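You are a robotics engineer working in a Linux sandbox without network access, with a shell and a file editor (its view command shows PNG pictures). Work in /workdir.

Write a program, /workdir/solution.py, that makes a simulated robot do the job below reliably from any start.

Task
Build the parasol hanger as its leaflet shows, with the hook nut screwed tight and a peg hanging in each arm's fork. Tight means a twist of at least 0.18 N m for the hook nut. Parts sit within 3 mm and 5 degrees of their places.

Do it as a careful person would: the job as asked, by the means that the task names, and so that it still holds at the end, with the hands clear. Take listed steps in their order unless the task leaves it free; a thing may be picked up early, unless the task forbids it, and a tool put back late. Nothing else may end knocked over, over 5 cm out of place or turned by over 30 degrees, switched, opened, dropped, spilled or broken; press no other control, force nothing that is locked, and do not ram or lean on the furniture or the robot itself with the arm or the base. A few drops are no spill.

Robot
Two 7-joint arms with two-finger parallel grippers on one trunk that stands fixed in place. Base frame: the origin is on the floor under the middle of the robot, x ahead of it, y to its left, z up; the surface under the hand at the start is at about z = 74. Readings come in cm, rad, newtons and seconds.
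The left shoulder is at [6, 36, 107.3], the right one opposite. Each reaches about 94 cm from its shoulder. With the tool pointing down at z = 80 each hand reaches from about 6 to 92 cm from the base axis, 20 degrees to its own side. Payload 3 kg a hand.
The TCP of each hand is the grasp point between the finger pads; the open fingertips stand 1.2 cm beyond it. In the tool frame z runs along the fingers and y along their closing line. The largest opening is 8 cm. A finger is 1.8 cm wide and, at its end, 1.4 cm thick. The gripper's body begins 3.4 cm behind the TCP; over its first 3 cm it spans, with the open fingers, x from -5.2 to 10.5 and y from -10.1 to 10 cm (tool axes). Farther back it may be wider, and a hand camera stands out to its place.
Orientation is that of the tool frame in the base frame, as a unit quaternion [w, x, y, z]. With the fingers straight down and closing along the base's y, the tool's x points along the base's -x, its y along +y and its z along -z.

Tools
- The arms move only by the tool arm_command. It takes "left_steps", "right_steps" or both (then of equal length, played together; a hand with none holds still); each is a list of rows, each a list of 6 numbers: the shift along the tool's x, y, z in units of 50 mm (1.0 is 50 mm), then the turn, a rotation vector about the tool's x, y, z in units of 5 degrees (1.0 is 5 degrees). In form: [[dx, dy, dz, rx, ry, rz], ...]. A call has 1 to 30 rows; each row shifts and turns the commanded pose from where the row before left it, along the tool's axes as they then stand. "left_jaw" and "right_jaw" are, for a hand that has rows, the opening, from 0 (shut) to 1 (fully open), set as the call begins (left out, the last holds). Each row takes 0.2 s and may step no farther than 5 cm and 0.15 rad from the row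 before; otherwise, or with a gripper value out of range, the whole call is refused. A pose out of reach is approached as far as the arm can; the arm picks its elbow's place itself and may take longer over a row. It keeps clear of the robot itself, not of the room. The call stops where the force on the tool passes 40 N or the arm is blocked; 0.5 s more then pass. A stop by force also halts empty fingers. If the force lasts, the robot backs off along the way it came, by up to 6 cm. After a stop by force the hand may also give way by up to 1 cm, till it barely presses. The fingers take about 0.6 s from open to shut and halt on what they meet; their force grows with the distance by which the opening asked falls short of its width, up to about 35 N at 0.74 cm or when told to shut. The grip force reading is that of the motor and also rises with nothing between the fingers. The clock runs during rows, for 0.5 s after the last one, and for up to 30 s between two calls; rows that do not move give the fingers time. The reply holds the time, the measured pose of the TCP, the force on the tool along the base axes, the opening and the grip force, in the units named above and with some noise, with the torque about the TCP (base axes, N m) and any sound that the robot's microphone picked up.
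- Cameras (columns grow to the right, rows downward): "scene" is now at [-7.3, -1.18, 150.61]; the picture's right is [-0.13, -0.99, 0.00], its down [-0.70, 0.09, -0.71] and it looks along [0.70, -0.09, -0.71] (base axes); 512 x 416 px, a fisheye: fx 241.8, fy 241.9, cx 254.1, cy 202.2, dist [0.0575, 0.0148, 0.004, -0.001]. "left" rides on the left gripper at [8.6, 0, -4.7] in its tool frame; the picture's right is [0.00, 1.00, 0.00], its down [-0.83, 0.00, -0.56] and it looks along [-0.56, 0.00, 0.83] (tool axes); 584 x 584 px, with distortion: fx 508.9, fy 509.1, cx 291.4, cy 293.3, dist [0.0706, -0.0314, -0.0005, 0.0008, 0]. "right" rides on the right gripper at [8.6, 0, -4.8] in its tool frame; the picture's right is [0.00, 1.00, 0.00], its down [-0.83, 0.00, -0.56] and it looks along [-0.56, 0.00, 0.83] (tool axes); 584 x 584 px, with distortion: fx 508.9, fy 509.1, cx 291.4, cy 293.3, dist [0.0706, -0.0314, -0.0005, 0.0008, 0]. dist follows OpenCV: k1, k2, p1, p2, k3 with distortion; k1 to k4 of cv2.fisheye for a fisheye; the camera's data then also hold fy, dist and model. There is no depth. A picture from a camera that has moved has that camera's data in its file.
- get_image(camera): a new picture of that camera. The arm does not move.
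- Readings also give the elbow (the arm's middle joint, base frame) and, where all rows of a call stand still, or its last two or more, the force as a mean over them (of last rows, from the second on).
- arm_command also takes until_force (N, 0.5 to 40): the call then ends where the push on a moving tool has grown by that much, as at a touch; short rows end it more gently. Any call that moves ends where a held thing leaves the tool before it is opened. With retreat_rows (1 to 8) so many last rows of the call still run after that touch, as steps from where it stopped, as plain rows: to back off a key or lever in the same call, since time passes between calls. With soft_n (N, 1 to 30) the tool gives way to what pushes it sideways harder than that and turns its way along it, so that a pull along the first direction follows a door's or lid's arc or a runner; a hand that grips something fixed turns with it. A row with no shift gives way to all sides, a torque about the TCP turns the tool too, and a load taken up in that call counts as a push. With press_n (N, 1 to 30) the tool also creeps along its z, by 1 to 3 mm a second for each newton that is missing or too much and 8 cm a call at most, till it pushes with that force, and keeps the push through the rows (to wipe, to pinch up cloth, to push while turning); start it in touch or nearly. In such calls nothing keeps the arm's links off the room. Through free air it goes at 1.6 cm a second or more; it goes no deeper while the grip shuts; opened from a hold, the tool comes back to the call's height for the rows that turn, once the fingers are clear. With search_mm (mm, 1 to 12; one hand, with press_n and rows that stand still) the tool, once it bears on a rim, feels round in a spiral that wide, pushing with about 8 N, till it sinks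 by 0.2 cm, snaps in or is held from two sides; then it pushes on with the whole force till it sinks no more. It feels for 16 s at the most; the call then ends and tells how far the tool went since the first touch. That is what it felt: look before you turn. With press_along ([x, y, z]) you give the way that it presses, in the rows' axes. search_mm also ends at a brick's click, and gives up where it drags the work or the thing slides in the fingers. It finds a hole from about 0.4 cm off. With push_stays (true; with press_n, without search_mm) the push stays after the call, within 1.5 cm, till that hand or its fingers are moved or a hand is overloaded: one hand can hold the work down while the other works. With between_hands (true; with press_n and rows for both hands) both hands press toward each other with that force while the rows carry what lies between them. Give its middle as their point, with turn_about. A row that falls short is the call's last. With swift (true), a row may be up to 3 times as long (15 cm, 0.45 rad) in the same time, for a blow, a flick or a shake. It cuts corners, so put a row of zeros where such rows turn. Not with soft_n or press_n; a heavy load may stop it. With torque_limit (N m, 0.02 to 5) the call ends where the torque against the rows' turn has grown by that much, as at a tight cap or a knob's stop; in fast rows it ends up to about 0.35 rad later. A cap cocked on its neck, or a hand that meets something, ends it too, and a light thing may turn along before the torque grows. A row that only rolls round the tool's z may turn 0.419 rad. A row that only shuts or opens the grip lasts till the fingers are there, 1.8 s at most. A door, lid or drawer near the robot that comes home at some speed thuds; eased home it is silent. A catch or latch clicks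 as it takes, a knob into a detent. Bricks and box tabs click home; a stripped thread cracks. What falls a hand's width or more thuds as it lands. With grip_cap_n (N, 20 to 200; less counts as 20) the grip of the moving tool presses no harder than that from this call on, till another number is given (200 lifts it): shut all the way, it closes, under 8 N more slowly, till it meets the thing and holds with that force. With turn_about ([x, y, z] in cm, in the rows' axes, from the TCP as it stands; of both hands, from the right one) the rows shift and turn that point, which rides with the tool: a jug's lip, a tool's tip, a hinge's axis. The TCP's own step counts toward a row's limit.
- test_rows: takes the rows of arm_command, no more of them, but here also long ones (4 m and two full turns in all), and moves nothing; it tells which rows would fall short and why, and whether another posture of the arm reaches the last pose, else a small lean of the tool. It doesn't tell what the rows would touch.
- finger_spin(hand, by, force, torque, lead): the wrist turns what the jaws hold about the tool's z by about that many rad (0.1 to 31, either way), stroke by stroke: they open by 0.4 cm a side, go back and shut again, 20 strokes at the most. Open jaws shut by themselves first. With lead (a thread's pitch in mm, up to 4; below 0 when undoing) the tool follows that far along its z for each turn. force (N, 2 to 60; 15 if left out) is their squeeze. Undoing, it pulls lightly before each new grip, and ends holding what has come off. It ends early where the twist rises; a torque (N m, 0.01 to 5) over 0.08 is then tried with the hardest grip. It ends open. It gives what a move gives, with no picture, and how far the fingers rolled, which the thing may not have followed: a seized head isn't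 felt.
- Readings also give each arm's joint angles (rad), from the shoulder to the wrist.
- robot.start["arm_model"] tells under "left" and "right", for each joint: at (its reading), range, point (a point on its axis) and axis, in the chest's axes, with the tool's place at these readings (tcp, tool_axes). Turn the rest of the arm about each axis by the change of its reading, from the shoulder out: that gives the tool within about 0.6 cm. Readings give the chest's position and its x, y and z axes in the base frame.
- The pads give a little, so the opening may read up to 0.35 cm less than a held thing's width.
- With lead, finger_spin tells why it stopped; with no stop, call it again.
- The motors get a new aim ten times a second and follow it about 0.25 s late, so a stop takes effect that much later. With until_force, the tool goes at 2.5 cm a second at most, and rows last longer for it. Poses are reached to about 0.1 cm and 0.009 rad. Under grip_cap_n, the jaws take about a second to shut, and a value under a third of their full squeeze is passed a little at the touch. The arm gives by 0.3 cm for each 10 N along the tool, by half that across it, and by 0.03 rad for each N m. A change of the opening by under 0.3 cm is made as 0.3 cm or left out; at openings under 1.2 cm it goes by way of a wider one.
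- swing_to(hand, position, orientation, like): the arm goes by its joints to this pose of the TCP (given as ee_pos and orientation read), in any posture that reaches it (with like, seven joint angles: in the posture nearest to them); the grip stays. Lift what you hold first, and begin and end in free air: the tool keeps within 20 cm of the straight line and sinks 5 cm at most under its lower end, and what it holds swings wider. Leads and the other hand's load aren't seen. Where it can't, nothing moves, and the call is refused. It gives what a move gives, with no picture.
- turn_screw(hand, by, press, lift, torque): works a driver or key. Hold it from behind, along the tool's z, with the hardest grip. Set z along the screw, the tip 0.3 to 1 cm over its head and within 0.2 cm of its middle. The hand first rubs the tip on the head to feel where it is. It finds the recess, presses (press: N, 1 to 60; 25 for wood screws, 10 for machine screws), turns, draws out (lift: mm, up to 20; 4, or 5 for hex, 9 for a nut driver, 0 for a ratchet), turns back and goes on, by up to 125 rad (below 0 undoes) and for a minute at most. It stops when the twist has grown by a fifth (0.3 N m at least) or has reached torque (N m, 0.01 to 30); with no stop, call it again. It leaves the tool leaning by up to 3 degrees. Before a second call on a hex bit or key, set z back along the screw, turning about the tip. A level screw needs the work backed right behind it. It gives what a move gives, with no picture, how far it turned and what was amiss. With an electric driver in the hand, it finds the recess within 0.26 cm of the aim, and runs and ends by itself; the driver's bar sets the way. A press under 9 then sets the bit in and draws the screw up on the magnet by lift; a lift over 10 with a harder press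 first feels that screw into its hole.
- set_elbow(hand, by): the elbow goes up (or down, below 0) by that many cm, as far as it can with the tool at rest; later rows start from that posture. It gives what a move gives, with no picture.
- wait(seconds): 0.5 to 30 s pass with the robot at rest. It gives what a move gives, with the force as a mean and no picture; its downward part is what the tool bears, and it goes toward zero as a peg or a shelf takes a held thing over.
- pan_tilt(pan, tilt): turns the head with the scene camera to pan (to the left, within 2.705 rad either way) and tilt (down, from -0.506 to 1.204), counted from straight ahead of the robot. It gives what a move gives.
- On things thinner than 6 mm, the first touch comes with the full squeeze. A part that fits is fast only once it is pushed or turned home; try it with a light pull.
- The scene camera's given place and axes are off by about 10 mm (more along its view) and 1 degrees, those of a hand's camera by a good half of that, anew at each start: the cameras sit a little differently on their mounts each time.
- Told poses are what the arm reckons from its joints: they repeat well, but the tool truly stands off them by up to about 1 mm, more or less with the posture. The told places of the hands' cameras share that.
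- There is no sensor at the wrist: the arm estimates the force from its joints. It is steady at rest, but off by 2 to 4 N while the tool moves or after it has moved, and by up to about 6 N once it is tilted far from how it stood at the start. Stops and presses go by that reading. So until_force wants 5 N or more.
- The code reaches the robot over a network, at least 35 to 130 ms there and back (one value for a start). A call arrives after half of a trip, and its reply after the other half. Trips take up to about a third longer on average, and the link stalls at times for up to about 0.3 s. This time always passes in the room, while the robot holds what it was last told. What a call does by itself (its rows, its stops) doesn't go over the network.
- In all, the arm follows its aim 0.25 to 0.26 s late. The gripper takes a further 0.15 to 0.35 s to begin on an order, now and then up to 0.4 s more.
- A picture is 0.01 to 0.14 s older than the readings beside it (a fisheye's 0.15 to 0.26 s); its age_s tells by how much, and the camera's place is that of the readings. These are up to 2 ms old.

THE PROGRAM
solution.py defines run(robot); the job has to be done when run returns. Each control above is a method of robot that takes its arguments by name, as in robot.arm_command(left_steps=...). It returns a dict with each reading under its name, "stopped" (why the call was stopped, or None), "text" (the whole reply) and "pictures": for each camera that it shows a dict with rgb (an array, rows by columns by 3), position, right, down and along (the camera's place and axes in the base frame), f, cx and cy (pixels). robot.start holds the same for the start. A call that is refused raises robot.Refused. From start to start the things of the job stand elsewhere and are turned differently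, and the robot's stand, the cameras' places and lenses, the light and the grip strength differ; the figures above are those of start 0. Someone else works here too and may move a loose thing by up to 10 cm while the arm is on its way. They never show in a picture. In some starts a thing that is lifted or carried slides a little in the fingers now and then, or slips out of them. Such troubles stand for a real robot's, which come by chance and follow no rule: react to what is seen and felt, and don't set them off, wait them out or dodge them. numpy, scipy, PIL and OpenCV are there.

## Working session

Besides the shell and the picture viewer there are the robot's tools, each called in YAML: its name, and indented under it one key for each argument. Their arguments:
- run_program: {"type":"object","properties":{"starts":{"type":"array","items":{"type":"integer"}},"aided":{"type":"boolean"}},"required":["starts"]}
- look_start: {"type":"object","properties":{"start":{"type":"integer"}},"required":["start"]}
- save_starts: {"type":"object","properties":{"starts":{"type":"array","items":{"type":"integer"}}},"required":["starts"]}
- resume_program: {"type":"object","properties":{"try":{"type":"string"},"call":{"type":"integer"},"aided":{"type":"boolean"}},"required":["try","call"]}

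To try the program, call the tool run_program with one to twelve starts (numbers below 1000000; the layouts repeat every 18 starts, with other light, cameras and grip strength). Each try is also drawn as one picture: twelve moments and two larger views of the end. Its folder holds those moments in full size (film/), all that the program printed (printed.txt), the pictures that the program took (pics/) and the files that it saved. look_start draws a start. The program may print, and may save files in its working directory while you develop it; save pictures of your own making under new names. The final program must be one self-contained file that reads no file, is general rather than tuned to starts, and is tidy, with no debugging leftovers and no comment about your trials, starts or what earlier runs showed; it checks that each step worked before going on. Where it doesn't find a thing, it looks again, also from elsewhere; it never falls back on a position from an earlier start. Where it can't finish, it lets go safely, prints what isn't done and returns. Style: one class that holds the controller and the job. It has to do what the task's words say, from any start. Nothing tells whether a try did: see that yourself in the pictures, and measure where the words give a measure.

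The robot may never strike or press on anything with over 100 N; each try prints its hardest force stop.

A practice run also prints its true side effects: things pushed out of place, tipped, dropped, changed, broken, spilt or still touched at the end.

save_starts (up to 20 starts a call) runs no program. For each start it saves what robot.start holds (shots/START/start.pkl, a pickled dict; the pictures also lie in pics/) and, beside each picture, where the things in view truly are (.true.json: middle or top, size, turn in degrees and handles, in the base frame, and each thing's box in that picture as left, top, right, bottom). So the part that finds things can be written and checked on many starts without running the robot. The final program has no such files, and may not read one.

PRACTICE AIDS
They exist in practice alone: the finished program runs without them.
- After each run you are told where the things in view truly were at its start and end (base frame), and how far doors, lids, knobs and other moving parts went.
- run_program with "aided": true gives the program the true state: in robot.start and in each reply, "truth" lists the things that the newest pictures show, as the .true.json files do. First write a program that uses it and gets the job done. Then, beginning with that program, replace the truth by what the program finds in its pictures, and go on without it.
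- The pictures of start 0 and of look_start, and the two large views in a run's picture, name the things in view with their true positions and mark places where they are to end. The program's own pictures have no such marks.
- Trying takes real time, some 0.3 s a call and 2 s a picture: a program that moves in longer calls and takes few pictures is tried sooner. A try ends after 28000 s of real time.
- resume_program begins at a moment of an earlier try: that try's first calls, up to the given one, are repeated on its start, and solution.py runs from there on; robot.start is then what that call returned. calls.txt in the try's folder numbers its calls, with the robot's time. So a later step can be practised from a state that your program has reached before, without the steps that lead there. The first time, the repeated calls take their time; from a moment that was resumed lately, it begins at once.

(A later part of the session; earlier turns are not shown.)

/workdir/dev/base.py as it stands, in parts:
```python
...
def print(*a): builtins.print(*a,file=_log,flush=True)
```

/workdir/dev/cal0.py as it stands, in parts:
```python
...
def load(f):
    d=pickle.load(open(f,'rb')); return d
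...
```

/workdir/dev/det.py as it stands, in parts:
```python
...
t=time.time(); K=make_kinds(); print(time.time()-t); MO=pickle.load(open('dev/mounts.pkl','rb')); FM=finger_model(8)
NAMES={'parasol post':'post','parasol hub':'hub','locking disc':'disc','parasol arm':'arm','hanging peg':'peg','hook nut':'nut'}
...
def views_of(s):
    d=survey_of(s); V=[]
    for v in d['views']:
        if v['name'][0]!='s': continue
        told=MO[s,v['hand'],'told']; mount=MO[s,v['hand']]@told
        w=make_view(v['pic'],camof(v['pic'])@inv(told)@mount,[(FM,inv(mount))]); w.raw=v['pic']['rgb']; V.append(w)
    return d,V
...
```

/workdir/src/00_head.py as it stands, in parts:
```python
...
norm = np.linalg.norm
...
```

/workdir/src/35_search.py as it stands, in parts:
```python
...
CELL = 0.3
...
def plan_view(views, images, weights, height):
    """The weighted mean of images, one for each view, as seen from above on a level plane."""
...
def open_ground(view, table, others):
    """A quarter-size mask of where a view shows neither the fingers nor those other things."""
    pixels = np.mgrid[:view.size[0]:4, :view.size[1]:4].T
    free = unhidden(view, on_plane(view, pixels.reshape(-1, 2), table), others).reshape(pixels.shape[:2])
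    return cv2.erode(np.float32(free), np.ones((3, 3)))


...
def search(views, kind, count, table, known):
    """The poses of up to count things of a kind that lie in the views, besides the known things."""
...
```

```bash
cd /workdir; cat src/30_vision.py src/35_search.py src/38_kinds.py
```

```text
# ---------------------------------------------------------------- pictures

PAD_CORNER = (1.31, 0.78, 0.665)    # the outer corner of a pad's dark side face, from the TCP of the shut hand


def make_view(picture, camera, hidden=()):
    """A picture ready for measuring; camera is its pose and hidden lists (model, pose) before it."""
    rgb = cv2.GaussianBlur(picture["rgb"].astype(np.float32), (0, 0), 0.7)
    red, green, blue = cv2.split(rgb)
    total = red + green + blue + 30
    grain = np.median(np.abs(green - cv2.GaussianBlur(green, (0, 0), 1.5))[::3, ::3])
    tints = {"blue": np.clip((np.minimum(blue, 1.4 * green) - red) / total / 0.1 - 0.3, 0, 1),
             "pink": np.clip((red + blue - 2 * green) / total / 0.1 - 0.9, 0, 1) * (red > blue)}
    tints["pale"] = (np.clip(1.3 - (red - blue) / total / 0.16, 0, 1) * np.clip(total / 40 - 3.2, 0, 1)
                     * (1 - tints["blue"]) * (1 - tints["pink"]))
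    return Record(rgb=rgb, tints=tints, faint=1.2 + 5 * grain, camera=camera, hidden=list(hidden),
                  lens=np.array([[picture["f"], 0, picture["cx"]], [0, picture["fy"], picture["cy"]], [0, 0, 1]]),
                  dist=np.asarray(picture["dist"], float), size=np.array(rgb.shape[1::-1]))


def project(view, points):
    """The pixels of points and their depths along the view."""
    local = apply(inv(view.camera), points)
    x, y = np.clip(local[:, :2] / np.maximum(local[:, 2:], 1e-3), -1.2, 1.2).T
    k1, k2, p1, p2, k3 = view.dist
    r2 = x * x + y * y
    gain = 1 + r2 * (k1 + r2 * (k2 + r2 * k3))
    bent = np.column_stack([x * gain + 2 * p1 * x * y + p2 * (r2 + 2 * x * x),
                            y * gain + 2 * p2 * x * y + p1 * (r2 + 2 * y * y)])
    return bent * view.lens.diagonal()[:2] + view.lens[:2, 2], local[:, 2]


def sight_lines(view, pixels):
    """The directions of pixels in the camera's own axes, scaled to a depth of 1."""
    flat = cv2.undistortPoints(np.asarray(pixels, float).reshape(-1, 1, 2), view.lens, view.dist)[:, 0]
    return np.column_stack([flat, np.ones(len(flat))])


def on_plane(view, pixels, height):
    """Where the sight lines through pixels meet the level plane at that height."""
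    rays = sight_lines(view, pixels) @ view.camera[:3, :3].T
    return view.camera[:3, 3] + rays * (height - view.camera[2, 3]) / np.minimum(rays[:, 2:], -1e-3)


def in_picture(view, pixels, depths, border=4):
    return (depths > 1) & np.all((pixels > border) & (pixels < view.size - 1 - border), axis=1)


def pick_values(image, pixels):
    flat = np.asarray(pixels, np.float32).reshape(len(pixels), -1, 2)
    values = cv2.remap(image, flat[..., 0], flat[..., 1], cv2.INTER_LINEAR, borderMode=cv2.BORDER_REPLICATE)
    return values.reshape(np.shape(pixels)[:-1] + image.shape[2:])


def unhidden(view, points, others=()):
    """Which points no finger and none of the other (model, pose) pairs hides from the camera."""
    free = np.ones(len(points), bool)
    eye = view.camera[:3, 3]
    for model, pose in [(m, view.camera @ p) for m, p in view.hidden] + list(others):
        back = inv(pose)
        way, middle = unit(points - eye), apply(pose, model.middle) - eye
        near = np.flatnonzero(free & (norm(np.cross(way, middle), axis=1) < model.radius))
        if len(near):
            free[near] = first_hit(model, apply(back, eye), apply(back, points[near])) > 0.998
    return free


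def outline(view, model, pose, others=(), spacing=3.0):
    """The points on a model's edges that a view shows, or None if there are hardly any."""
    eye = apply(inv(pose), view.camera[:3, 3])
    sight = unit(eye - model.point)
    face1, face2 = np.sum(sight * model.n1, axis=1), np.sum(sight * model.n2, axis=1)
    index = np.flatnonzero((face1 * face2 < 0) | (model.sharp & (face1 > 0) & (face2 > 0)))
    points = apply(pose, model.point[index])
    pixels, depths = project(view, points)
    along = project(view, apply(pose, model.point[index] + 0.01 * model.tangent[index]))[0] - pixels
    keep = np.flatnonzero(in_picture(view, pixels, depths) & (norm(along, axis=1) * depths > 1.0))
    keep = keep[first_hit(model, eye, model.point[index[keep]]) > 0.998]
    cells = np.floor(pixels[keep] / spacing) @ (1, 4096)
    keep = keep[np.unique(cells, return_index=True)[1]]
    keep = keep[unhidden(view, points[keep], others)]
    if len(keep) < 6:
        return None
    index, pixels, depths = index[keep], pixels[keep], depths[keep]
    normal = unit(along[keep] @ [[0, 1], [-1, 0]])
    bulge = project(view, apply(pose, model.point[index] + 0.01 * (model.n1 + model.n2)[index]))[0] - pixels
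    normal *= np.where(np.sum(bulge * normal, axis=1) < 0, -1, 1)[:, None]
    beside = points[keep] + (normal @ view.camera[:3, :2].T) * depths[:, None] * 3 / view.lens[0, 0]
    rim = np.isinf(first_hit(model, eye, apply(inv(pose), beside)))
    return Record(point=model.point[index], pixel=pixels, normal=normal, rim=rim)


def edge_peaks(view, line, reach, tint):
    """Offsets along each outline point's normal at which the picture has an edge, and their merits."""
    steps = np.arange(-reach - 2, reach + 2.1, 0.5)
    grid = line.pixel[:, None] + steps[:, None] * line.normal[:, None]
    side = line.normal[:, None] @ [[0, 1], [-1, 0]]
    strips = np.stack([pick_values(view.rgb, grid + k * side) for k in (-2, -0.7, 0.7, 2)])
    slopes = strips[:, :, 2:] - strips[:, :, :-2]
    mean = slopes.mean(axis=0)
    strength = norm(mean, axis=-1)
    before, here, after = strength[:, 2:-4], strength[:, 3:-3], strength[:, 4:-2]
    offsets = steps[4:-4] + 0.25 * np.clip((after - before) / np.maximum(2 * here - before - after, 1e-6), -1, 1)
    aligned = np.clip(1.5 - 1.5 * norm(slopes - mean, axis=-1).mean(axis=0)[:, 3:-3] / (here + 1e-6), 0, 1)
    merit = ((here >= before) & (here > after)) * aligned * here ** 2 / (here ** 2 + (2 * view.faint) ** 2)
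    if tint:
        colour = pick_values(view.tints[tint], grid)
        inside, outside = colour[:, :-8], colour[:, 8:]
        merit *= 0.05 + 0.95 * np.where(line.rim[:, None], inside * (1 - 0.7 * outside), np.maximum(inside, outside))
    return offsets, merit


def fit(views, model, guess, spread, others=(), reach=10, axes=None, pivot=None, spacing=3.0):
    """Lays a model onto the edges in views.

    spread holds how far the guess may be off: three shifts (cm) of the pivot and three turns
    (degrees), along axes (the base's if left out). Returns the pose, the share of the outline that
    the pictures support, the number of outline points and the covariance in the terms of spread.
    """
    axes = np.eye(3) if axes is None else axes[:3, :3]
    centre = apply(guess, model.middle if pivot is None else pivot)
    prior = np.diag(1 / np.r_[spread[:3], np.radians(spread[3:])] ** 2)
    state, pose, normal_matrix = np.zeros(6), guess, prior
    widths = [w for w in (24, 14, 8, 4.5) if w < reach] + [2.5, 1.5]
    for width in [reach] + widths + [None]:
        seen = []
        for view in views:
            line = outline(view, model, pose, others, spacing * (1 if (width or 0) < 5 else 1.7))
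            if line is not None:
                seen.append((view, line, *edge_peaks(view, line, max(width or 0, 2.5), model.tint)))
        if not seen:
            return Record(pose=guess, support=0.0, count=0, covariance=inv(prior), shares=[])
        if width is None:
            break
        for _ in range(4):
            normal_matrix, gradient = prior.copy(), -prior @ state
            for view, line, offsets, merit in seen:
                points = apply(pose, line.point)
                pixels, depths = project(view, points)
                at = np.sum((pixels - line.pixel) * line.normal, axis=1)[:, None]
                chance = merit * np.exp(-0.5 * ((offsets - at) / (0.45 * width)) ** 2)
                total = chance.sum(axis=1)
                error = np.sum(chance * (offsets - at), axis=1) / (total + 1e-9)
                weight = total / (total + 0.25) / max(1.0, 0.35 * width) ** 2 * min(1, 80 / len(total))
                flat = apply(inv(view.camera), points)[:, :2] / depths[:, None]
                pull = np.column_stack([line.normal, -np.sum(line.normal * flat, axis=1)])
                pull = pull @ view.camera[:3, :3].T * (view.lens[0, 0] / depths[:, None])
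                jacobian = np.hstack([pull @ axes, np.cross(points - centre - axes @ state[:3], pull) @ axes])
                normal_matrix += jacobian.T @ (weight[:, None] * jacobian)
                gradient += jacobian.T @ (weight * error)
            state += np.linalg.solve(normal_matrix, gradient)
            pose = shift(*(axes @ state[:3])) @ twist(axes @ state[3:], centre) @ guess
    hits = [(merit * (np.abs(offsets) < 1.1)).max(axis=1) for _, _, offsets, merit in seen]
    return Record(pose=pose, support=np.concatenate(hits).mean(), count=sum(map(len, hits)),
                  covariance=inv(normal_matrix), shares=[h.mean() for h in hits])



def finger_model(width):
    """The two fingers as the hand's camera sees them, in the tool's frame."""
    y = width / 2
    return solid(mirrored(np.vstack([box((-1.35, 1.35), (y, y + 1.3), (0.7,)), box((-1.35, 1.35), (y, y + 1.4), (-0.7,)),
                                     box((-0.9, 0.9), (y, y + 1.3), (1.1,))]), Y)
                 + mirrored(np.vstack([box((-1.35, 1.35), (y, y + 1.4), (-0.7,)), box((-1.35, 1.35), (y, y + 3), (-3.4,))]), Y))


def pad_offset(view, width):
    """Where the finger pads seem to be, for a view whose camera is given in the tool's frame."""
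    x, y, z = PAD_CORNER
    model = solid(mirrored(box((x - 0.3, x), (width / 2, width / 2 + y), (z - 1.41, z)), Y))
    keep = np.all(np.abs(model.point + (0, 0, 2)) > (x - 0.01, width / 2 + 0.25, z + 0.75), axis=1)
    for name in ("point", "tangent", "n1", "n2", "sharp"):
        setattr(model, name, getattr(model, name)[keep])
    grey = np.log(cv2.GaussianBlur(view.rgb.sum(axis=2), (0, 0), 2) + 30)
    offsets = np.mgrid[-1.8:1.81:0.1, -1.8:1.81:0.1, -3:3.01:0.2].reshape(3, -1).T @ view.camera[:3, :3].T
    contrast = np.zeros(len(offsets))
    for point, outward in zip(model.point[:24], unit((model.n1 + model.n2) * (0, 1, 1))):
        outside, inside = (pick_values(grey, project(view, point + step * outward + offsets)[0].reshape(37, -1, 2))
                           for step in (0.12, -0.12))
        contrast += np.clip(outside - inside, -1, 0.7).ravel()
    return fit([view], model, shift(*offsets[contrast.argmax()]), (0.3, 0.3, 0.3, 0.01, 0.01, 0.01), reach=8)


# ---------------------------------------------------------------- finding things on the table

CELL = 0.3
GROUND = np.moveaxis(np.mgrid[16:106:CELL, -70:66:CELL], 0, -1)    # the part of the table within the arms' reach


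def rest(model, tilt, step=15, period=360, mark=None):
    """A way to lie on the table, with the mark that shows it from above at each heading."""
    mark = [apply(tilt, piece) for piece in mark or model.pieces]
    low, high = np.vstack(mark).min(axis=0), np.vstack(mark).max(axis=0)
    middle, floor = (low + high) / 2, apply(tilt, model.corners)[:, 2].min()
    half = int((norm(high[:2] - low[:2]) / 2 + 2) / CELL)
    headings, stencils = np.arange(0, period, step), []
    for angle in headings:
        blank = np.ones((2 * half + 1,) * 2, np.uint8)
        for piece in mark:
            cells = apply(turn(Z, angle), piece - middle)[:, 1::-1] / CELL + half
            cv2.fillConvexPoly(blank, cv2.convexHull(np.int32(16 * cells)), 0, shift=4)
        away = cv2.distanceTransform(blank, cv2.DIST_L2, 3) * CELL
        inside, halo = away == 0, (away > 0.55) & (away < 1.6)
        stencils.append(np.float32(inside / inside.sum() - halo / halo.sum()))
    return Record(pose=shift(-middle[0], -middle[1], -floor) @ tilt, height=middle[2] - floor,
                  headings=headings, stencils=stencils)


def plan_view(views, images, weights, height):
    """The weighted mean of images, one for each view, as seen from above on a level plane."""
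    points = np.column_stack([GROUND.reshape(-1, 2), np.full(GROUND.size // 2, height)])
    total, sum_of_weights = np.zeros(GROUND.shape[:2], np.float32), 1e-3
    for view, image, weight in zip(views, images, weights):
        pixels, depths = project(view, points)
        seen = in_picture(view, pixels, depths).reshape(total.shape)
        pixels = pixels.reshape(GROUND.shape)
        weight = seen * pick_values(weight, pixels / 4)
        total += weight * pick_values(cv2.GaussianBlur(image, (0, 0), 1), pixels)
        sum_of_weights = sum_of_weights + weight
    nearby = cv2.GaussianBlur(total, (0, 0), 10) / cv2.GaussianBlur(sum_of_weights, (0, 0), 10)
    return (total + 0.1 * nearby) / (sum_of_weights + 0.1), sum_of_weights > 0.5


def open_ground(view, table, others):
    """A quarter-size mask of where a view shows neither the fingers nor those other things."""
    pixels = np.mgrid[:view.size[0]:4, :view.size[1]:4].T
    free = unhidden(view, on_plane(view, pixels.reshape(-1, 2), table), others).reshape(pixels.shape[:2])
    return cv2.erode(np.float32(free), np.ones((3, 3)))


def best_views(views, point, count):
    """The views that have a point nearest to their middle."""
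    offsets = [angle_between(point - view.camera[:3, 3], view.camera[:3, 2]) for view in views]
    return [views[i] for i in np.argsort(offsets)[:count] if offsets[i] < 40]


def search(views, kind, count, table, known):
    """The poses of up to count things of a kind that lie in the views, besides the known things."""
    others = [(thing.kind.model, thing.pose) for thing in known]
    alike = [pair for pair, thing in zip(others, known) if kind.colour in (thing.kind.colour, "pale") or thing.kind.printed]
    masks = [open_ground(view, table, alike) for view in views]
    tries, scores = [], []
    for way in kind.rests:
        colour = plan_view(views, [view.tints[kind.colour] for view in views], masks, table + way.height)[0]
        tries += [(way, angle) for angle in way.headings]
        scores += [cv2.filter2D(colour, -1, stencil) for stencil in way.stencils]
    scores = np.array(scores)
    peaks, found = scores.max(axis=0), []
    for _ in range(2 * count + 8):
        cell = np.unravel_index(peaks.argmax(), peaks.shape)
        sure = [result.peak for result in found if result.support > 1.3 * kind.proof]
        if peaks[cell] < (0.75 * min(sure) if len(sure) >= count else 0.12):
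            break
        near = tuple(slice(max(c - 8, 0), c + 9) for c in cell)
        local, spots = scores[:, near[0], near[1]].reshape(len(tries), -1), GROUND[near].reshape(-1, 2)
        best, guesses = local.max(axis=1), []
        for i in np.argsort(-best):
            way, angle = tries[i]
            rivals = [(a, score) for w, a, score, _ in guesses if w is way]
            if best[i] > 0.4 * peaks[cell] and all(abs(a - angle) > 14 and best[i] > 0.75 * score for a, score in rivals):
                guesses.append((way, angle, best[i], shift(*spots[local[i].argmax()], table) @ turn(Z, angle) @ way.pose))
        chosen = best_views(views, np.r_[GROUND[cell], table + guesses[0][0].height], 4)
        rough = [fit(chosen[:2], kind.model, guess, kind.spread, others, spacing=5) for *_, guess in guesses]
        rough.sort(key=lambda result: -result.support)
        result = max((fit(chosen, kind.model, result.pose, kind.spread, others, reach=6) for result in rough[:3]),
                     key=lambda result: result.support)
        taken = np.r_[GROUND[cell], table][None]
        if result.support > kind.proof and result.count > 40:
            taken = np.vstack([taken, apply(result.pose, kind.model.skin)])
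            if all(overlap(kind.model, result.pose, earlier.pose) < 0.25 for earlier in found):
                result.peak = peaks[cell]
                found.append(result)
                others.append((kind.model, result.pose))
        peaks[cKDTree(taken[:, :2]).query(GROUND, distance_upper_bound=2)[0] < 2] = 0
    return [result.pose for result in sorted(found, key=lambda result: -result.support)[:count]]


def find_leaflet(views, model, table):
    """The leaflet's pose, from the long pale edge on which it stands, or None."""
    masks = [open_ground(view, table, ()) for view in views]
    pale = plan_view(views, [view.tints["pale"] for view in views], masks, table)[0]
    best, guess = 0.3, None
    for angle in range(-40, 41, 4):
        depth, across = np.moveaxis(np.mgrid[-80:81, -80:81].T.swapaxes(0, 1) * CELL @ turn(Z, angle)[:2, :2], -1, 0)
        sheet = (depth > 0) & (depth < 4) & (np.abs(across) < 21)
        border = (depth > -3) & (depth < 4) & (np.abs(across) < 25) & ~sheet
        score = cv2.filter2D(pale, -1, np.float32(sheet / sheet.sum() - border / border.sum()), borderType=cv2.BORDER_CONSTANT)
        if score.max() > best:
            best, guess = score.max(), shift(*GROUND.reshape(-1, 2)[score.argmax()], table) @ turn(Z, angle)
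    return guess if guess is None else fit(views, model, guess, (1, 1, 0.02, 0.02, 0.02, 3), reach=14, spacing=6).pose


def overlap(model, pose, other):
    """The share of a model's skin at one pose that lies on or in the same model at another."""
    return np.mean(depth_in(model, apply(inv(other) @ pose, model.skin[::3])) > -0.3)


def make_kinds():
    """What is known of each kind of thing: its model and colour and the ways in which it may lie."""
    def kind(model, rests, lean=2, proof=0.42, printed=False):
        return Record(model=model, colour=model.tint or "pale", rests=[rest(model, *way) for way in rests],
                      spread=(1, 1, 0.5, lean, lean, 10), proof=proof, printed=printed)

    upright = np.eye(4)
    post, peg, nut = post_model(), peg_model(), nut_model()
    return {
        "leaflet": kind(leaflet_model(), [], printed=True),
        "foot": kind(foot_model(), [(upright, 15, 90, [lathe((8, 0.9))])], 0.3),
        "arm": kind(arm_model(), [(turn(X, roll), 6) for roll in (0, 94, -94, 180)], 6, 0.36),
        "nut": kind(nut, [(turn(X, 99.3) @ turn(Z, -8),), (turn(X, 99.3) @ turn(Z, 188),), (upright, 30, 360, nut.pieces[:1])], 6),
        "peg": kind(peg, [(upright, 30, 180, peg.pieces[:1]), (turn(X, 90),), (turn(Y, 86),)], 3, 0.3),
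        "disc": kind(disc_model(), [(upright, 1, 1)], proof=0.5),
        "hub": kind(hub_model(), [(upright, 15, 90, [lathe((2.8, 2))]), (turn(X, 180), 15, 90, [lathe((2.9, 0))])]),
        "post": kind(post, [(upright, 30, 90, post.pieces[:1]), (turn(X, 86), 6)], 1),
    }
```

```bash
cd /workdir; cat src/40_limbs.py; cat solution.py | tail -80; cat dev/util.py dev/data.py dev/det.py dev/show.py
```

```text
# ---------------------------------------------------------------- the robot's arms

STRAIGHT_ELBOW = 0.5    # rad: the elbow's reading when the arm is stretched out


def make_limb(model, chest):
    """An arm's joints in the base frame, from the robot's description of them."""
    axes = unit(np.array(model["axis"]) @ chest[:3, :3].T)
    low, high = np.transpose(model["range"])
    low[3] = max(low[3], STRAIGHT_ELBOW)
    return Record(at=np.array(model["at"]), low=low, high=high, axes=axes, points=apply(chest, model["point"]),
                  skews=np.cross(np.eye(3), axes[:, None]),
                  tool=chest @ frame(model["tcp"], np.transpose(model["tool_axes"])))


def forward(limb, joints):
    """Tool poses, joint places and joint axes for rows of joint angles."""
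    angle = (np.atleast_2d(joints) - limb.at)[..., None, None]
    turns = np.eye(3) + np.sin(angle) * limb.skews + (1 - np.cos(angle)) * (limb.skews @ limb.skews)
    steps = np.tile(np.eye(4), turns.shape[:2] + (1, 1))
    steps[..., :3, :3] = turns
    steps[..., :3, 3] = limb.points - np.einsum("nkij,kj->nki", turns, limb.points)
    for k in range(1, 7):
        steps[:, k] = steps[:, k - 1] @ steps[:, k]
    points = np.einsum("nkij,kj->nki", steps[..., :3, :3], limb.points) + steps[..., :3, 3]
    return steps[:, 6] @ limb.tool, points, np.einsum("nkij,kj->nki", steps[..., :3, :3], limb.axes)


def strain(limb, joints):
    """How awkward postures are, and the slope of that: joints near their stops, an elbow swung out."""
    room_low, room_high = joints - limb.low, limb.high - joints
    near_low, near_high = np.maximum(0.5 - room_low, 0), np.maximum(0.5 - room_high, 0)
    swung = joints * (0, 0, 0.5, 0, 0.15, 0, 0)
    return np.sum(8 * (near_low ** 2 + near_high ** 2) + swung * joints, axis=-1), 16 * (near_high - near_low) + 2 * swung


def solve_joints(limb, tools, seeds, rounds=40):
    """Joint angles that reach the tool poses from the seeds, and whether they do."""
    joints = np.array(seeds, float)
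    for left in range(rounds, -1, -1):
        now, points, axes = forward(limb, joints)
        error = np.hstack([(tools[:, :3, 3] - now[:, :3, 3]) / 40,
                           Rotation.from_matrix(tools[:, :3, :3] @ now[:, :3, :3].swapaxes(1, 2)).as_rotvec()])
        if not left:
            return joints, norm(error, axis=1) < 0.002
        effects = np.concatenate([np.cross(axes, now[:, None, :3, 3] - points) / 40, axes], axis=2)
        jacobian = effects.swapaxes(1, 2)
        effects = effects * np.clip(np.minimum(joints - limb.low, limb.high - joints) / 0.4, 0, 1)[..., None] ** 2
        ease = np.clip(-0.12 * strain(limb, joints)[1], -0.1, 0.1) * (left > 6)
        wanted = error[..., None] - jacobian @ ease[..., None]
        step = ease + (effects @ np.linalg.solve(jacobian @ effects + 0.0005 * np.eye(6), wanted))[..., 0]
        step /= np.maximum(np.abs(step).max(axis=1, keepdims=True) / 0.5, 1)
        joints = np.clip(joints + step, limb.low + 0.08, limb.high - 0.08)


def postures(limb, tools):
    """The least awkward elbow-up posture for each tool pose and its strain, infinite out of reach."""
    tools = np.asarray(tools)
    seeds = np.tile((0.0, 0.4, 0.0, 1.6, 0.0, 1.1, 0.0), (3, len(tools), 1))
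    wrists = tools[:, :3, 3] - 20 * tools[:, :3, 2] - limb.points[0]
    seeds[..., 0] = np.arctan2(wrists[:, 1], wrists[:, 0]) * limb.axes[0, 2]
    seeds[..., 6] = limb.low[6] + np.array([[0.15], [0.5], [0.85]]) * (limb.high - limb.low)[6]
    joints, reached = solve_joints(limb, np.tile(tools, (3, 1, 1)), seeds.reshape(-1, 7))
    cost = np.where(reached, strain(limb, joints)[0], np.inf).reshape(3, -1)
    return joints.reshape(3, -1, 7)[cost.argmin(axis=0), np.arange(len(tools))], cost.min(axis=0)


        steps[:, k] = steps[:, k - 1] @ steps[:, k]
    points = np.einsum("nkij,kj->nki", steps[..., :3, :3], limb.points) + steps[..., :3, 3]
    return steps[:, 6] @ limb.tool, points, np.einsum("nkij,kj->nki", steps[..., :3, :3], limb.axes)


def strain(limb, joints):
    """How awkward postures are, and the slope of that: joints near their stops, an elbow swung out."""
    room_low, room_high = joints - limb.low, limb.high - joints
    near_low, near_high = np.maximum(0.5 - room_low, 0), np.maximum(0.5 - room_high, 0)
    swung = joints * (0, 0, 0.5, 0, 0.15, 0, 0)
    return np.sum(8 * (near_low ** 2 + near_high ** 2) + swung * joints, axis=-1), 16 * (near_high - near_low) + 2 * swung


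def solve_joints(limb, tools, seeds, rounds=40):
    """Joint angles that reach the tool poses from the seeds, and whether they do."""
    joints = np.array(seeds, float)
    for left in range(rounds, -1, -1):
        now, points, axes = forward(limb, joints)
        error = np.hstack([(tools[:, :3, 3] - now[:, :3, 3]) / 40,
                           Rotation.from_matrix(tools[:, :3, :3] @ now[:, :3, :3].swapaxes(1, 2)).as_rotvec()])
        if not left:
            return joints, norm(error, axis=1) < 0.002
        effects = np.concatenate([np.cross(axes, now[:, None, :3, 3] - points) / 40, axes], axis=2)
        jacobian = effects.swapaxes(1, 2)
        effects = effects * np.clip(np.minimum(joints - limb.low, limb.high - joints) / 0.4, 0, 1)[..., None] ** 2
        ease = np.clip(-0.12 * strain(limb, joints)[1], -0.1, 0.1) * (left > 6)
        wanted = error[..., None] - jacobian @ ease[..., None]
        step = ease + (effects @ np.linalg.solve(jacobian @ effects + 0.0005 * np.eye(6), wanted))[..., 0]
        step /= np.maximum(np.abs(step).max(axis=1, keepdims=True) / 0.5, 1)
        joints = np.clip(joints + step, limb.low + 0.08, limb.high - 0.08)


def postures(limb, tools):
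    """The least awkward elbow-up posture for each tool pose and its strain, infinite out of reach."""
    tools = np.asarray(tools)
    seeds = np.tile((0.0, 0.4, 0.0, 1.6, 0.0, 1.1, 0.0), (3, len(tools), 1))
    wrists = tools[:, :3, 3] - 20 * tools[:, :3, 2] - limb.points[0]
    seeds[..., 0] = np.arctan2(wrists[:, 1], wrists[:, 0]) * limb.axes[0, 2]
    seeds[..., 6] = limb.low[6] + np.array([[0.15], [0.5], [0.85]]) * (limb.high - limb.low)[6]
    joints, reached = solve_joints(limb, np.tile(tools, (3, 1, 1)), seeds.reshape(-1, 7))
    cost = np.where(reached, strain(limb, joints)[0], np.inf).reshape(3, -1)
    return joints.reshape(3, -1, 7)[cost.argmin(axis=0), np.arange(len(tools))], cost.min(axis=0)


import pickle,time
def run(robot):
    s=robot.start; t0=time.time()
    log=open('log.txt','w')
    chest=frame(s['chest position'],np.transpose(s['chest axes']))
    L={h:make_limb(s['arm_model'][h],chest) for h in ('left','right')}
    def tool(r,h):
        q=r[h+'_orientation']; return frame(r[h+'_ee_pos'],Rotation.from_quat([*q[1:],q[0]]).as_matrix())
    def cam(p): return frame(p['position'],np.column_stack([p['right'],p['down'],p['along']]))
    M={h:inv(tool(s,h))@cam(s['pictures'][h]) for h in L}
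    out=[]
    def swing(h,T):
        q,c=postures(L[h],[T]); w=Rotation.from_matrix(T[:3,:3]).as_quat()
        try: r=robot.swing_to(hand=h,position=list(T[:3,3]),orientation=[w[3],*w[:3]],like=list(q[0]))
        except robot.Refused as e: print('refused',h,T[:3,3],c,e,file=log); return None
        print(h,T[:3,3].round(1),c.round(2),q[0].round(2),np.round(r[h+'_joint angles']-q[0],2),r['t'],r['stopped'],file=log)
        return r
    def pic(h,name):
        r=robot.wait(seconds=.5); g=robot.get_image(camera=h)
        out.append(dict(name=name,hand=h,pic=g['pictures'][h],truth=g.get('truth'),tool=tool(r,h),width=r[h+'_gripper_width']))
    DOWN=turn(Y,180)
    for h,sg in (('left',1),('right',-1)): swing(h,shift(28,50*sg,116)@DOWN)
    for h,sg in (('left',1),('right',-1)):
        for i,(x,y,yaw) in enumerate([(44,42,0),(78,42,180),(78,14,180),(61,14,-90),(44,14,0)]):
            C=shift(x,y*sg-3,126)@turn(Z,yaw*sg+90)@turn(X,180)@turn(Z,180)
            C=frame((x,y*sg-3,126),(turn(Z,yaw*sg)[:3,:3]@np.column_stack([Y,X,-Z])))
            if swing(h,C@inv(M[h])): pic(h,f's{i}')
        robot.arm_command(**{h+'_steps':[[0]*6]*4,h+'_jaw':.5}); pic(h,'fin')
        robot.arm_command(**{h+'_steps':[[0]*6]*2,h+'_jaw':1})
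        for i,(yaw,el,d) in enumerate([(0,56,42),(70,65,40),(-80,65,44)]):
            C=shift(63,-4,75)@turn(Z,(yaw-30)*sg)@turn(Y,el-90)@frame((0,0,d),np.column_stack([Y,X,-Z]))
            if swing(h,C@inv(M[h])): pic(h,f'o{i}')
        swing(h,shift(28,50*sg,116)@DOWN)
    g=robot.get_image(camera='scene')
    pickle.dump(dict(views=out,start=s,scene=g),open('survey.pkl','wb'))
    print('real',time.time()-t0,file=log); log.close()
import glob,pickle,sys,time
exec(''.join(open(f).read() for f in ['/workdir/src/00_head.py','/workdir/src/10_solids.py','/workdir/src/20_parts.py','/workdir/src/30_vision.py','/workdir/src/35_search.py','/workdir/src/38_kinds.py','/workdir/src/40_limbs.py']))
np.set_printoptions(precision=3,suppress=True,linewidth=170)
def loadview(f,he):
    p=pickle.load(open(f,'rb'))['pic']
    cam=frame(p['position'],np.column_stack([p['right'],p['down'],p['along']]))@shift(*he[3:])@twist(he[:3])
    v=make_view(p,cam); v.raw=p['rgb']; return v
def overlay(view,items,zoom=3,margin=25,others=(),size=None):
    lines=[outline(view,m,T,others,spacing=4) for m,T in items]; lines=[l for l in lines if l is not None]
    if not lines: return cv2.resize(np.ascontiguousarray(view.raw[::-1,::-1,::-1]),(size or 584,)*2)
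    px=np.vstack([l.pixel for l in lines]); lo=np.maximum(px.min(0)-margin,0).astype(int); hi=np.minimum(px.max(0)+margin,584).astype(int)
    if size: zoom=size/max(hi-lo)
    im=cv2.resize(np.ascontiguousarray(view.raw[lo[1]:hi[1],lo[0]:hi[0],::-1]),None,fx=zoom,fy=zoom,interpolation=cv2.INTER_CUBIC)
    for l in lines:
        for p,r in zip(l.pixel,l.rim):
            q=((p-lo+.5)*zoom-.5)*16
            cv2.circle(im,(int(q[0]),int(q[1])),14,(0,0,255) if r else (0,255,0),-1,cv2.LINE_AA,4)
    return np.ascontiguousarray(im[::-1,::-1])
def sheet(ims,out,cols=3):
    H=max(i.shape[0] for i in ims);W=max(i.shape[1] for i in ims)
    ims=[cv2.copyMakeBorder(i,0,H-i.shape[0],0,W-i.shape[1],0) for i in ims]
    while len(ims)%cols: ims.append(np.zeros_like(ims[0]))
    cv2.imwrite(out,np.vstack([np.hstack(ims[i:i+cols]) for i in range(0,len(ims),cols)]))
def measure(build,P,free,views,T,spread,rounds=(8,5,3,2,1.5,1.5),verbose=True):
    """joint fit of dimensions, pose and small per-view corrections"""
    P=dict(P); n=len(views); m=len(free); E=np.zeros((n,6)); cams=[v.camera.copy() for v in views]
    T0=T; st=np.zeros(6)
    for w in rounds:
        M=build(P); Ms=[build({**P,k:P[k]+.01}) for k in free]
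        key=lambda M:np.hstack([M.point,.3*(M.n1+M.n2)])
        trees=[cKDTree(key(x)) for x in Ms]; t0=cKDTree(M.point)
        N=m+6+6*n; H=np.zeros((N,N)); g=np.zeros(N); c=apply(T,M.middle); errs=[]
        for i,v in enumerate(views):
            l=outline(v,M,T,spacing=3)
            if l is None: continue
            off,mer=edge_peaks(v,l,max(w,2.5),M.tint); ch=mer*np.exp(-.5*(off/(.45*w))**2); tot=ch.sum(1)
            e=(ch*off).sum(1)/(tot+1e-9); wt=tot/(tot+.25); errs+=list(e[wt>.6])
            pts=apply(T,l.point); _,d=project(v,pts); fl=apply(inv(v.camera),pts)[:,:2]/d[:,None]
            pull=np.c_[l.normal,-(l.normal*fl).sum(1)]@v.camera[:3,:3].T*(509/d[:,None])
            J=np.zeros((len(pts),N)); idx=t0.query(l.point)[1]
            for k,(x,tr) in enumerate(zip(Ms,trees)):
                j=tr.query(key(M)[idx])[1]; dp=x.point[j]-l.point; t=x.tangent[j]; dp-=t*(dp*t).sum(1)[:,None]
                dp[norm(dp,axis=1)>.04]=0
                J[:,k]=((dp/.01)@T[:3,:3].T*pull).sum(1)
            Jp=np.c_[pull,np.cross(pts-c,pull)]; J[:,m:m+6]=Jp; J[:,m+6+6*i:m+12+6*i]=-Jp
            H+=J.T@(wt[:,None]*J); g+=J.T@(wt*e)
        pr=np.r_[[1/.1**2]*m,1/np.r_[spread[:3],np.radians(spread[3:])]**2,np.tile([1/.03**2]*3+[1/.001**2]*3,n)]
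        x0=np.r_[np.zeros(m),st,E.ravel()]
        dx=np.linalg.solve(H+np.diag(pr),g-pr*x0); C=inv(H+np.diag(pr))
        for k,a in enumerate(free): P[a]+=dx[k]
        st+=dx[m:m+6]; T=shift(*dx[m:m+3])@twist(dx[m+3:m+6],c)@T; E+=dx[m+6:].reshape(n,6)
        for v,c0,e in zip(views,cams,E): v.camera=shift(*e[:3])@twist(e[3:],c)@c0
    if verbose:
        print('rms',np.std(errs).round(2),'mean',np.mean(errs).round(2),' '.join(f'{a}={P[a]:.3f}({np.sqrt(C[k,k]):.3f})' for k,a in enumerate(free)))
        print('pos',T[:3,3],'rot',Rotation.from_matrix(T[:3,:3]).as_euler('xyz',True),'viewcorr max',np.abs(E[:,:3]).max(0))
    return P,T
def survey_of(s):
    f=[g for g in glob.glob(f'/workdir/runs/0*_start{s}/survey.pkl')][0]
    d=pickle.load(open(f,'rb')); T={}
    for v in d['views']+[dict(truth=d['start']['truth'])]:
        for t in v['truth']: T[(t['name'],tuple(t['centre']))]=t
    d['things']=list(T.values()); return d
def camof(p): return frame(p['position'],np.column_stack([p['right'],p['down'],p['along']]))
exec(open('dev/util.py').read()); exec(open('dev/data.py').read())
t=time.time(); K=make_kinds(); print(time.time()-t); MO=pickle.load(open('dev/mounts.pkl','rb')); FM=finger_model(8)
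NAMES={'parasol post':'post','parasol hub':'hub','locking disc':'disc','parasol arm':'arm','hanging peg':'peg','hook nut':'nut'}
COUNT=dict(leaflet=1,foot=1,arm=8,nut=1,peg=8,disc=1,hub=1,post=1)
def views_of(s):
    d=survey_of(s); V=[]
    for v in d['views']:
        if v['name'][0]!='s': continue
        told=MO[s,v['hand'],'told']; mount=MO[s,v['hand']]@told
        w=make_view(v['pic'],camof(v['pic'])@inv(told)@mount,[(FM,inv(mount))]); w.raw=v['pic']['rgb']; V.append(w)
    return d,V
if __name__=='__main__':
  for s in map(int,sys.argv[1:]):
    d,V=views_of(s); known=[]; line=f'{s}:'
    for n,c in COUNT.items():
        t=time.time(); P=search(V,K[n],c,74.,known) if n!='leaflet' else [find_leaflet(V,K[n].model,74.)]; known+=[Record(kind=K[n],name=n,pose=p) for p in P]
        tr=np.array([a['centre'] for a in d['things'] if NAMES.get(a['name'])==n]); mids=np.array([apply(p,K[n].model.middle) for p in P])
        sup=[fit(best_views(V,m,4),K[n].model,p,K[n].spread,[(k.kind.model,k.pose) for k in known if k.pose is not p],reach=2.5).support for p,m in zip(P,mids)]
        e=norm(tr[:,None]-mids[None],axis=2).min(1).max().round(2) if len(tr) and len(P) else (np.r_[mids[0],heading(P[0][:3,0])].round().astype(int).tolist() if len(P) else None)
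        line+=f' {n[:3]}{"" if len(P)==c else "!!"} {e if np.isscalar(e) else P and P[0][2,2].round(1)}/{min(sup+[1]):.2f}/{time.time()-t:.0f}' if n not in ('leaflet','foot') else ''
    print(line,'rolls',[int(round(np.degrees(np.arctan2(k.pose[2,1],k.pose[2,2])))) for k in known if k.name=='arm' and k.pose[2,2]<.95],flush=True)
    pickle.dump([(k.name,k.pose) for k in known],open(f'dev/found{s}.pkl','wb'))
__name__='x'; exec(open('dev/det.py').read()); ims=[]
for a in sys.argv[1:]:
    s,n,*at=a.split(':'); s=int(s); d,V=views_of(s); F=[p for k,p in pickle.load(open(f'dev/found{s}.pkl','rb')) if k==n]; M=K[n].model
    if at: p=np.array(eval(at[0]),float); P=shift(*(p-M.middle))
    else: P=F[0]; p=apply(P,M.middle)
    for v in (best_views(V,p,3)*3)[:3]: ims.append(overlay(v,[(M,P)],size=300,margin=15))
sheet(ims,'v/a.png',6)
```

```bash
cd /workdir; cat > dev/t.py <<'EOF'
__name__='x'; exec(open('dev/det.py').read())
for s in map(int,sys.argv[1:]):
    d,V=views_of(s); known=[Record(kind=K[n],name=n,pose=p) for n,p in pickle.load(open(f'dev/found{s}.pkl','rb')) if n!='post']
    tr=[a['centre'] for a in d['things'] if NAMES.get(a['name'])=='post']
    kind=K['post']; others=[(t.kind.model,t.pose) for t in known]
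    masks=[open_ground(v,74.,others) for v in V]
    out=[]
    for way in kind.rests:
        c=plan_view(V,[v.tints['pale'] for v in V],masks,74+way.height)[0]
        sc=np.array([cv2.filter2D(c,-1,st) for st in way.stencils]).max(0)
        i=np.unravel_index(norm(GROUND-tr[0][:2],axis=2).argmin(),sc.shape)
        at=sc[i[0]-3:i[0]+4,i[1]-3:i[1]+4].max()
        pk=[]; p=sc.copy()
        for _ in range(6):
            j=np.unravel_index(p.argmax(),p.shape); pk.append((GROUND[j].round().tolist(),round(float(p[j]),2))); p[norm(GROUND-GROUND[j],axis=2)<3]=0
        print(s,tr[0],round(float(at),2),pk)
EOF
export OMP_NUM_THREADS=1 OPENBLAS_NUM_THREADS=1; python dev/t.py 2 3 4 6 & python dev/t.py 8 11 14 16; wait
```

```text
0.6577332019805908
2 [74.3, 32.9, 83.9] 0.52 [([74.0, 33.0], 0.52), ([70.0, 16.0], 0.22), ([38.0, 16.0], 0.21), ([55.0, 2.0], 0.2), ([67.0, 43.0], 0.2), ([22.0, -6.0], 0.2)]
2 [74.3, 32.9, 83.9] 0.07 [([16.0, -40.0], 0.75), ([16.0, 1.0], 0.75), ([16.0, -27.0], 0.73), ([16.0, -30.0], 0.73), ([16.0, -35.0], 0.73), ([16.0, -24.0], 0.72)]
3 [73.6, 37.1, 83.1] 0.57 [([74.0, 37.0], 0.57), ([28.0, 2.0], 0.31), ([31.0, 21.0], 0.31), ([31.0, 5.0], 0.3), ([68.0, -2.0], 0.24), ([35.0, 45.0], 0.23)]
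3 [73.6, 37.1, 83.1] 0.14 [([16.0, 40.0], 0.81), ([16.0, -7.0], 0.76), ([16.0, 37.0], 0.75), ([16.0, -10.0], 0.74), ([16.0, -4.0], 0.73), ([16.0, 43.0], 0.72)]
4 [77.9, 33.7, 83.1] 0.34 [([78.0, 34.0], 0.34), ([42.0, 43.0], 0.28), ([73.0, -5.0], 0.26), ([31.0, 22.0], 0.24), ([27.0, -15.0], 0.23), ([41.0, -4.0], 0.22)]
4 [77.9, 33.7, 83.1] 0.02 [([16.0, -8.0], 0.6), ([16.0, -6.0], 0.58), ([16.0, -12.0], 0.58), ([16.0, -14.0], 0.55), ([16.0, -2.0], 0.54), ([16.0, -18.0], 0.51)]
6 [85.5, 23.8, 83.1] 0.59 [([86.0, 24.0], 0.59), ([59.0, -4.0], 0.41), ([22.0, 45.0], 0.29), ([68.0, 15.0], 0.27), ([67.0, 39.0], 0.26), ([22.0, 39.0], 0.24)]
6 [85.5, 23.8, 83.1] 0.07 [([16.0, -12.0], 0.77), ([16.0, -40.0], 0.76), ([16.0, -14.0], 0.76), ([16.0, -30.0], 0.76), ([16.0, -18.0], 0.76), ([16.0, -8.0], 0.75)]
0.7200837135314941
8 [56.5, 41.2, 83.1] 0.57 [([57.0, 41.0], 0.57), ([27.0, -16.0], 0.51), ([39.0, -26.0], 0.32), ([28.0, 2.0], 0.27), ([73.0, 16.0], 0.26), ([67.0, 37.0], 0.26)]
8 [56.5, 41.2, 83.1] 0.09 [([16.0, -12.0], 0.7), ([16.0, -15.0], 0.69), ([16.0, -18.0], 0.68), ([16.0, -8.0], 0.68), ([16.0, -28.0], 0.68), ([16.0, -21.0], 0.68)]
11 [75.6, 17.5, 83.1] 0.65 [([76.0, 18.0], 0.65), ([22.0, 45.0], 0.36), ([62.0, 44.0], 0.28), ([22.0, 36.0], 0.28), ([22.0, -46.0], 0.28), ([22.0, -26.0], 0.26)]
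11 [75.6, 17.5, 83.1] 0.08 [([16.0, -40.0], 0.85), ([16.0, -31.0], 0.82), ([16.0, -36.0], 0.82), ([16.0, -28.0], 0.82), ([16.0, -25.0], 0.82), ([16.0, -21.0], 0.82)]
14 [70.4, 7.7, 83.1] 0.67 [([70.0, 8.0], 0.67), ([67.0, 18.0], 0.28), ([34.0, -4.0], 0.23), ([22.0, -42.0], 0.21), ([22.0, -13.0], 0.21), ([22.0, -20.0], 0.21)]
14 [70.4, 7.7, 83.1] 0.08 [([16.0, -40.0], 0.84), ([16.0, -26.0], 0.82), ([16.0, -30.0], 0.82), ([16.0, -36.0], 0.82), ([16.0, -33.0], 0.82), ([16.0, -23.0], 0.8)]
16 [73.7, 30.1, 83.1] 0.68 [([74.0, 30.0], 0.68), ([27.0, -16.0], 0.62), ([28.0, 3.0], 0.33), ([69.0, 18.0], 0.25), ([27.0, -34.0], 0.24), ([39.0, 17.0], 0.22)]
16 [73.7, 30.1, 83.1] 0.1 [([16.0, -40.0], 0.84), ([16.0, -27.0], 0.81), ([16.0, -31.0], 0.81), ([16.0, -24.0], 0.81), ([16.0, -34.0], 0.81), ([16.0, -37.0], 0.81)]
```

View /workdir/start0/pics/000_scene.png

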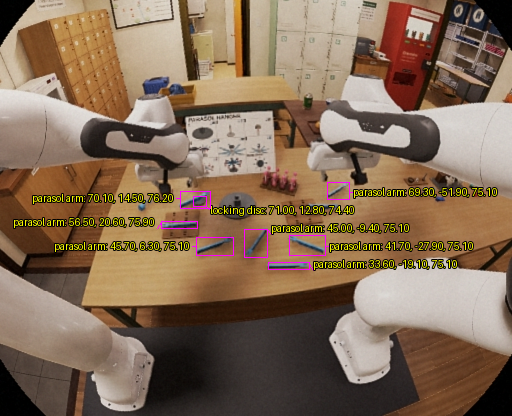

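```bash
cd /workdir; python - <<'EOF'
import re
p='src/35_search.py'; s=open(p).read()
s=s.replace('''def search(views, kind, count, table, known):
    """The poses of up to count things of a kind that lie in the views, besides the known things."""''','''def search(views, kind, rests, count, table, known):
    """The poses of up to count things of a kind that rest in those ways, besides the known things."""''')
s=s.replace('''    for way in kind.rests:
        colour = plan_view(views, [view.tints[kind.colour] for view in views], masks, table + way.height)[0]
        tries += [(way, angle) for angle in way.headings]
        scores += [cv2.filter2D(colour, -1, stencil) for stencil in way.stencils]''','''    for way in rests:
        colour, seen = plan_view(views, [view.tints[kind.colour] for view in views], masks, table + way.height)
        tries += [(way, angle) for angle in way.headings]
        scores += [seen * cv2.filter2D(colour, -1, stencil, borderType=cv2.BORDER_REPLICATE) for stencil in way.stencils]''')
s=s.replace('np.mgrid[16:106:CELL, -70:66:CELL]','np.mgrid[20:106:CELL, -70:70:CELL]')
open(p,'w').write(s)
EOF
python - <<'EOF'
import pickle
d=pickle.load(open('/workdir/runs/'+[x for x in __import__('os').listdir('/workdir/runs') if x.endswith('start3')][0]+'/survey.pkl','rb'))
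s=d['start']
for k,v in s.items():
    if k in('pictures','truth','arm_model'): continue
    print(k,repr(v)[:700])
print(s['arm_model']['left'])
print({k:v for k,v in s['pictures']['left'].items() if k!='rgb'})
EOF
ls runs
```

```text
stopped None
text 't: 0.0\nleft_ee_pos: [67.37, 14.49, 104.15]\nleft_orientation: [0.0, 0.0, 1.0, 0.0]\nleft_force: [0.0, 0.0, 0.0]\nleft_ft_torque: [0.0, 0.0, 0.0]\nleft_gripper_width: 8.01\nleft_gripper_force: 0.0\nleft_joint angles: [0.23, 0.335, 0.122, 1.696, -0.045, 1.112, 0.365]\nleft_elbow: [23.39, 30.91, 134.4]\nright_ee_pos: [45.58, -30.42, 109.98]\nright_orientation: [0.0, 0.001, 1.0, 0.0]\nright_force: [0.0, 0.0, 0.0]\nright_ft_torque: [0.0, 0.0, 0.0]\nright_gripper_width: 8.01\nright_gripper_force: 0.0\nright_joint angles: [0.047, -0.478, 0.084, 2.477, 0.044, 1.143, 0.105]\nright_elbow: [-1.29, -35.59, 139.1]\nchest position: [-0.01, 0.02, 107.3]\nchest axes: [[1.0, -0.0002, 0.0], [0.0002, 1.0, 0.
t 0.0
left_ee_pos [67.37, 14.49, 104.15]
left_orientation [0.0, 0.0, 1.0, 0.0]
left_force [0.0, 0.0, 0.0]
left_ft_torque [0.0, 0.0, 0.0]
left_gripper_width 8.01
left_gripper_force 0.0
left_joint angles [0.23, 0.335, 0.122, 1.696, -0.045, 1.112, 0.365]
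left_elbow [23.39, 30.91, 134.4]
right_ee_pos [45.58, -30.42, 109.98]
right_orientation [0.0, 0.001, 1.0, 0.0]
right_force [0.0, 0.0, 0.0]
right_ft_torque [0.0, 0.0, 0.0]
right_gripper_width 8.01
right_gripper_force 0.0
right_joint angles [0.047, -0.478, 0.084, 2.477, 0.044, 1.143, 0.105]
right_elbow [-1.29, -35.59, 139.1]
chest position [-0.01, 0.02, 107.3]
chest axes [[1.0, -0.0002, 0.0], [0.0002, 1.0, 0.0], [0.0, 0.0, 1.0]]
head pan, tilt [-0.126, 0.901]
{'at': [0.23038, 0.33545, 0.1213, 1.69611, -0.04451, 1.11265, 0.36477], 'range': [[-2.86234, 2.86234], [-1.72788, 1.72788], [-2.86234, 2.86234], [0.10472, 3.03687], [-2.86234, 2.86234], [-0.57596, 3.12414], [-3.64774, 2.07694]], 'point': [[6.0, 36.0, 0.0], [6.0, 36.0, 0.0], [16.13, 33.62, 29.84], [23.43, 30.89, 27.14], [59.14, 17.64, 17.55], [59.14, 17.64, 17.55], [67.36, 14.5, 6.85]], 'axis': [[0.0, 0.0, -1.0], [0.2284, 0.9736, 0.0], [-0.3206, 0.0752, -0.9442], [0.338, 0.9403, -0.0399], [-0.8379, 0.3199, 0.4423], [0.3568, 0.9342, 0.0001], [-0.0001, 0.0, 1.0]], 'slides': [False, False, False, False, False, False, False], 'tcp': [67.36, 14.5, -3.15], 'tool_axes': [[-1.0, 0.0001, -0.0001], [0.0001, 1.0, 0.0], [0.0001, 0.0, -1.0]]}
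{'position': array([ 58.78,  14.42, 108.89]), 'right': array([ 1.6e-03,  1.0e+00, -3.0e-04]), 'down': array([ 0.8262, -0.0011,  0.5634]), 'along': array([ 0.5634, -0.001 , -0.8262]), 'f': 508.9, 'cx': 291.4, 'cy': 293.3, 'fy': 509.1, 'dist': array([ 0.0706, -0.0314, -0.0005,  0.0008,  0.    ]), 'model': 'radial', 'age_s': 0.029}
002_start0
003_start0
004_start14
005_start14
006_start14
007_start14
008_start0
008_start1
009_start2
009_start3
009_start4
009_start5
009_start6
009_start7
009_start8
009_start9
010_start10
010_start11
010_start12
010_start13
010_start14
010_start15
010_start16
010_start17
```

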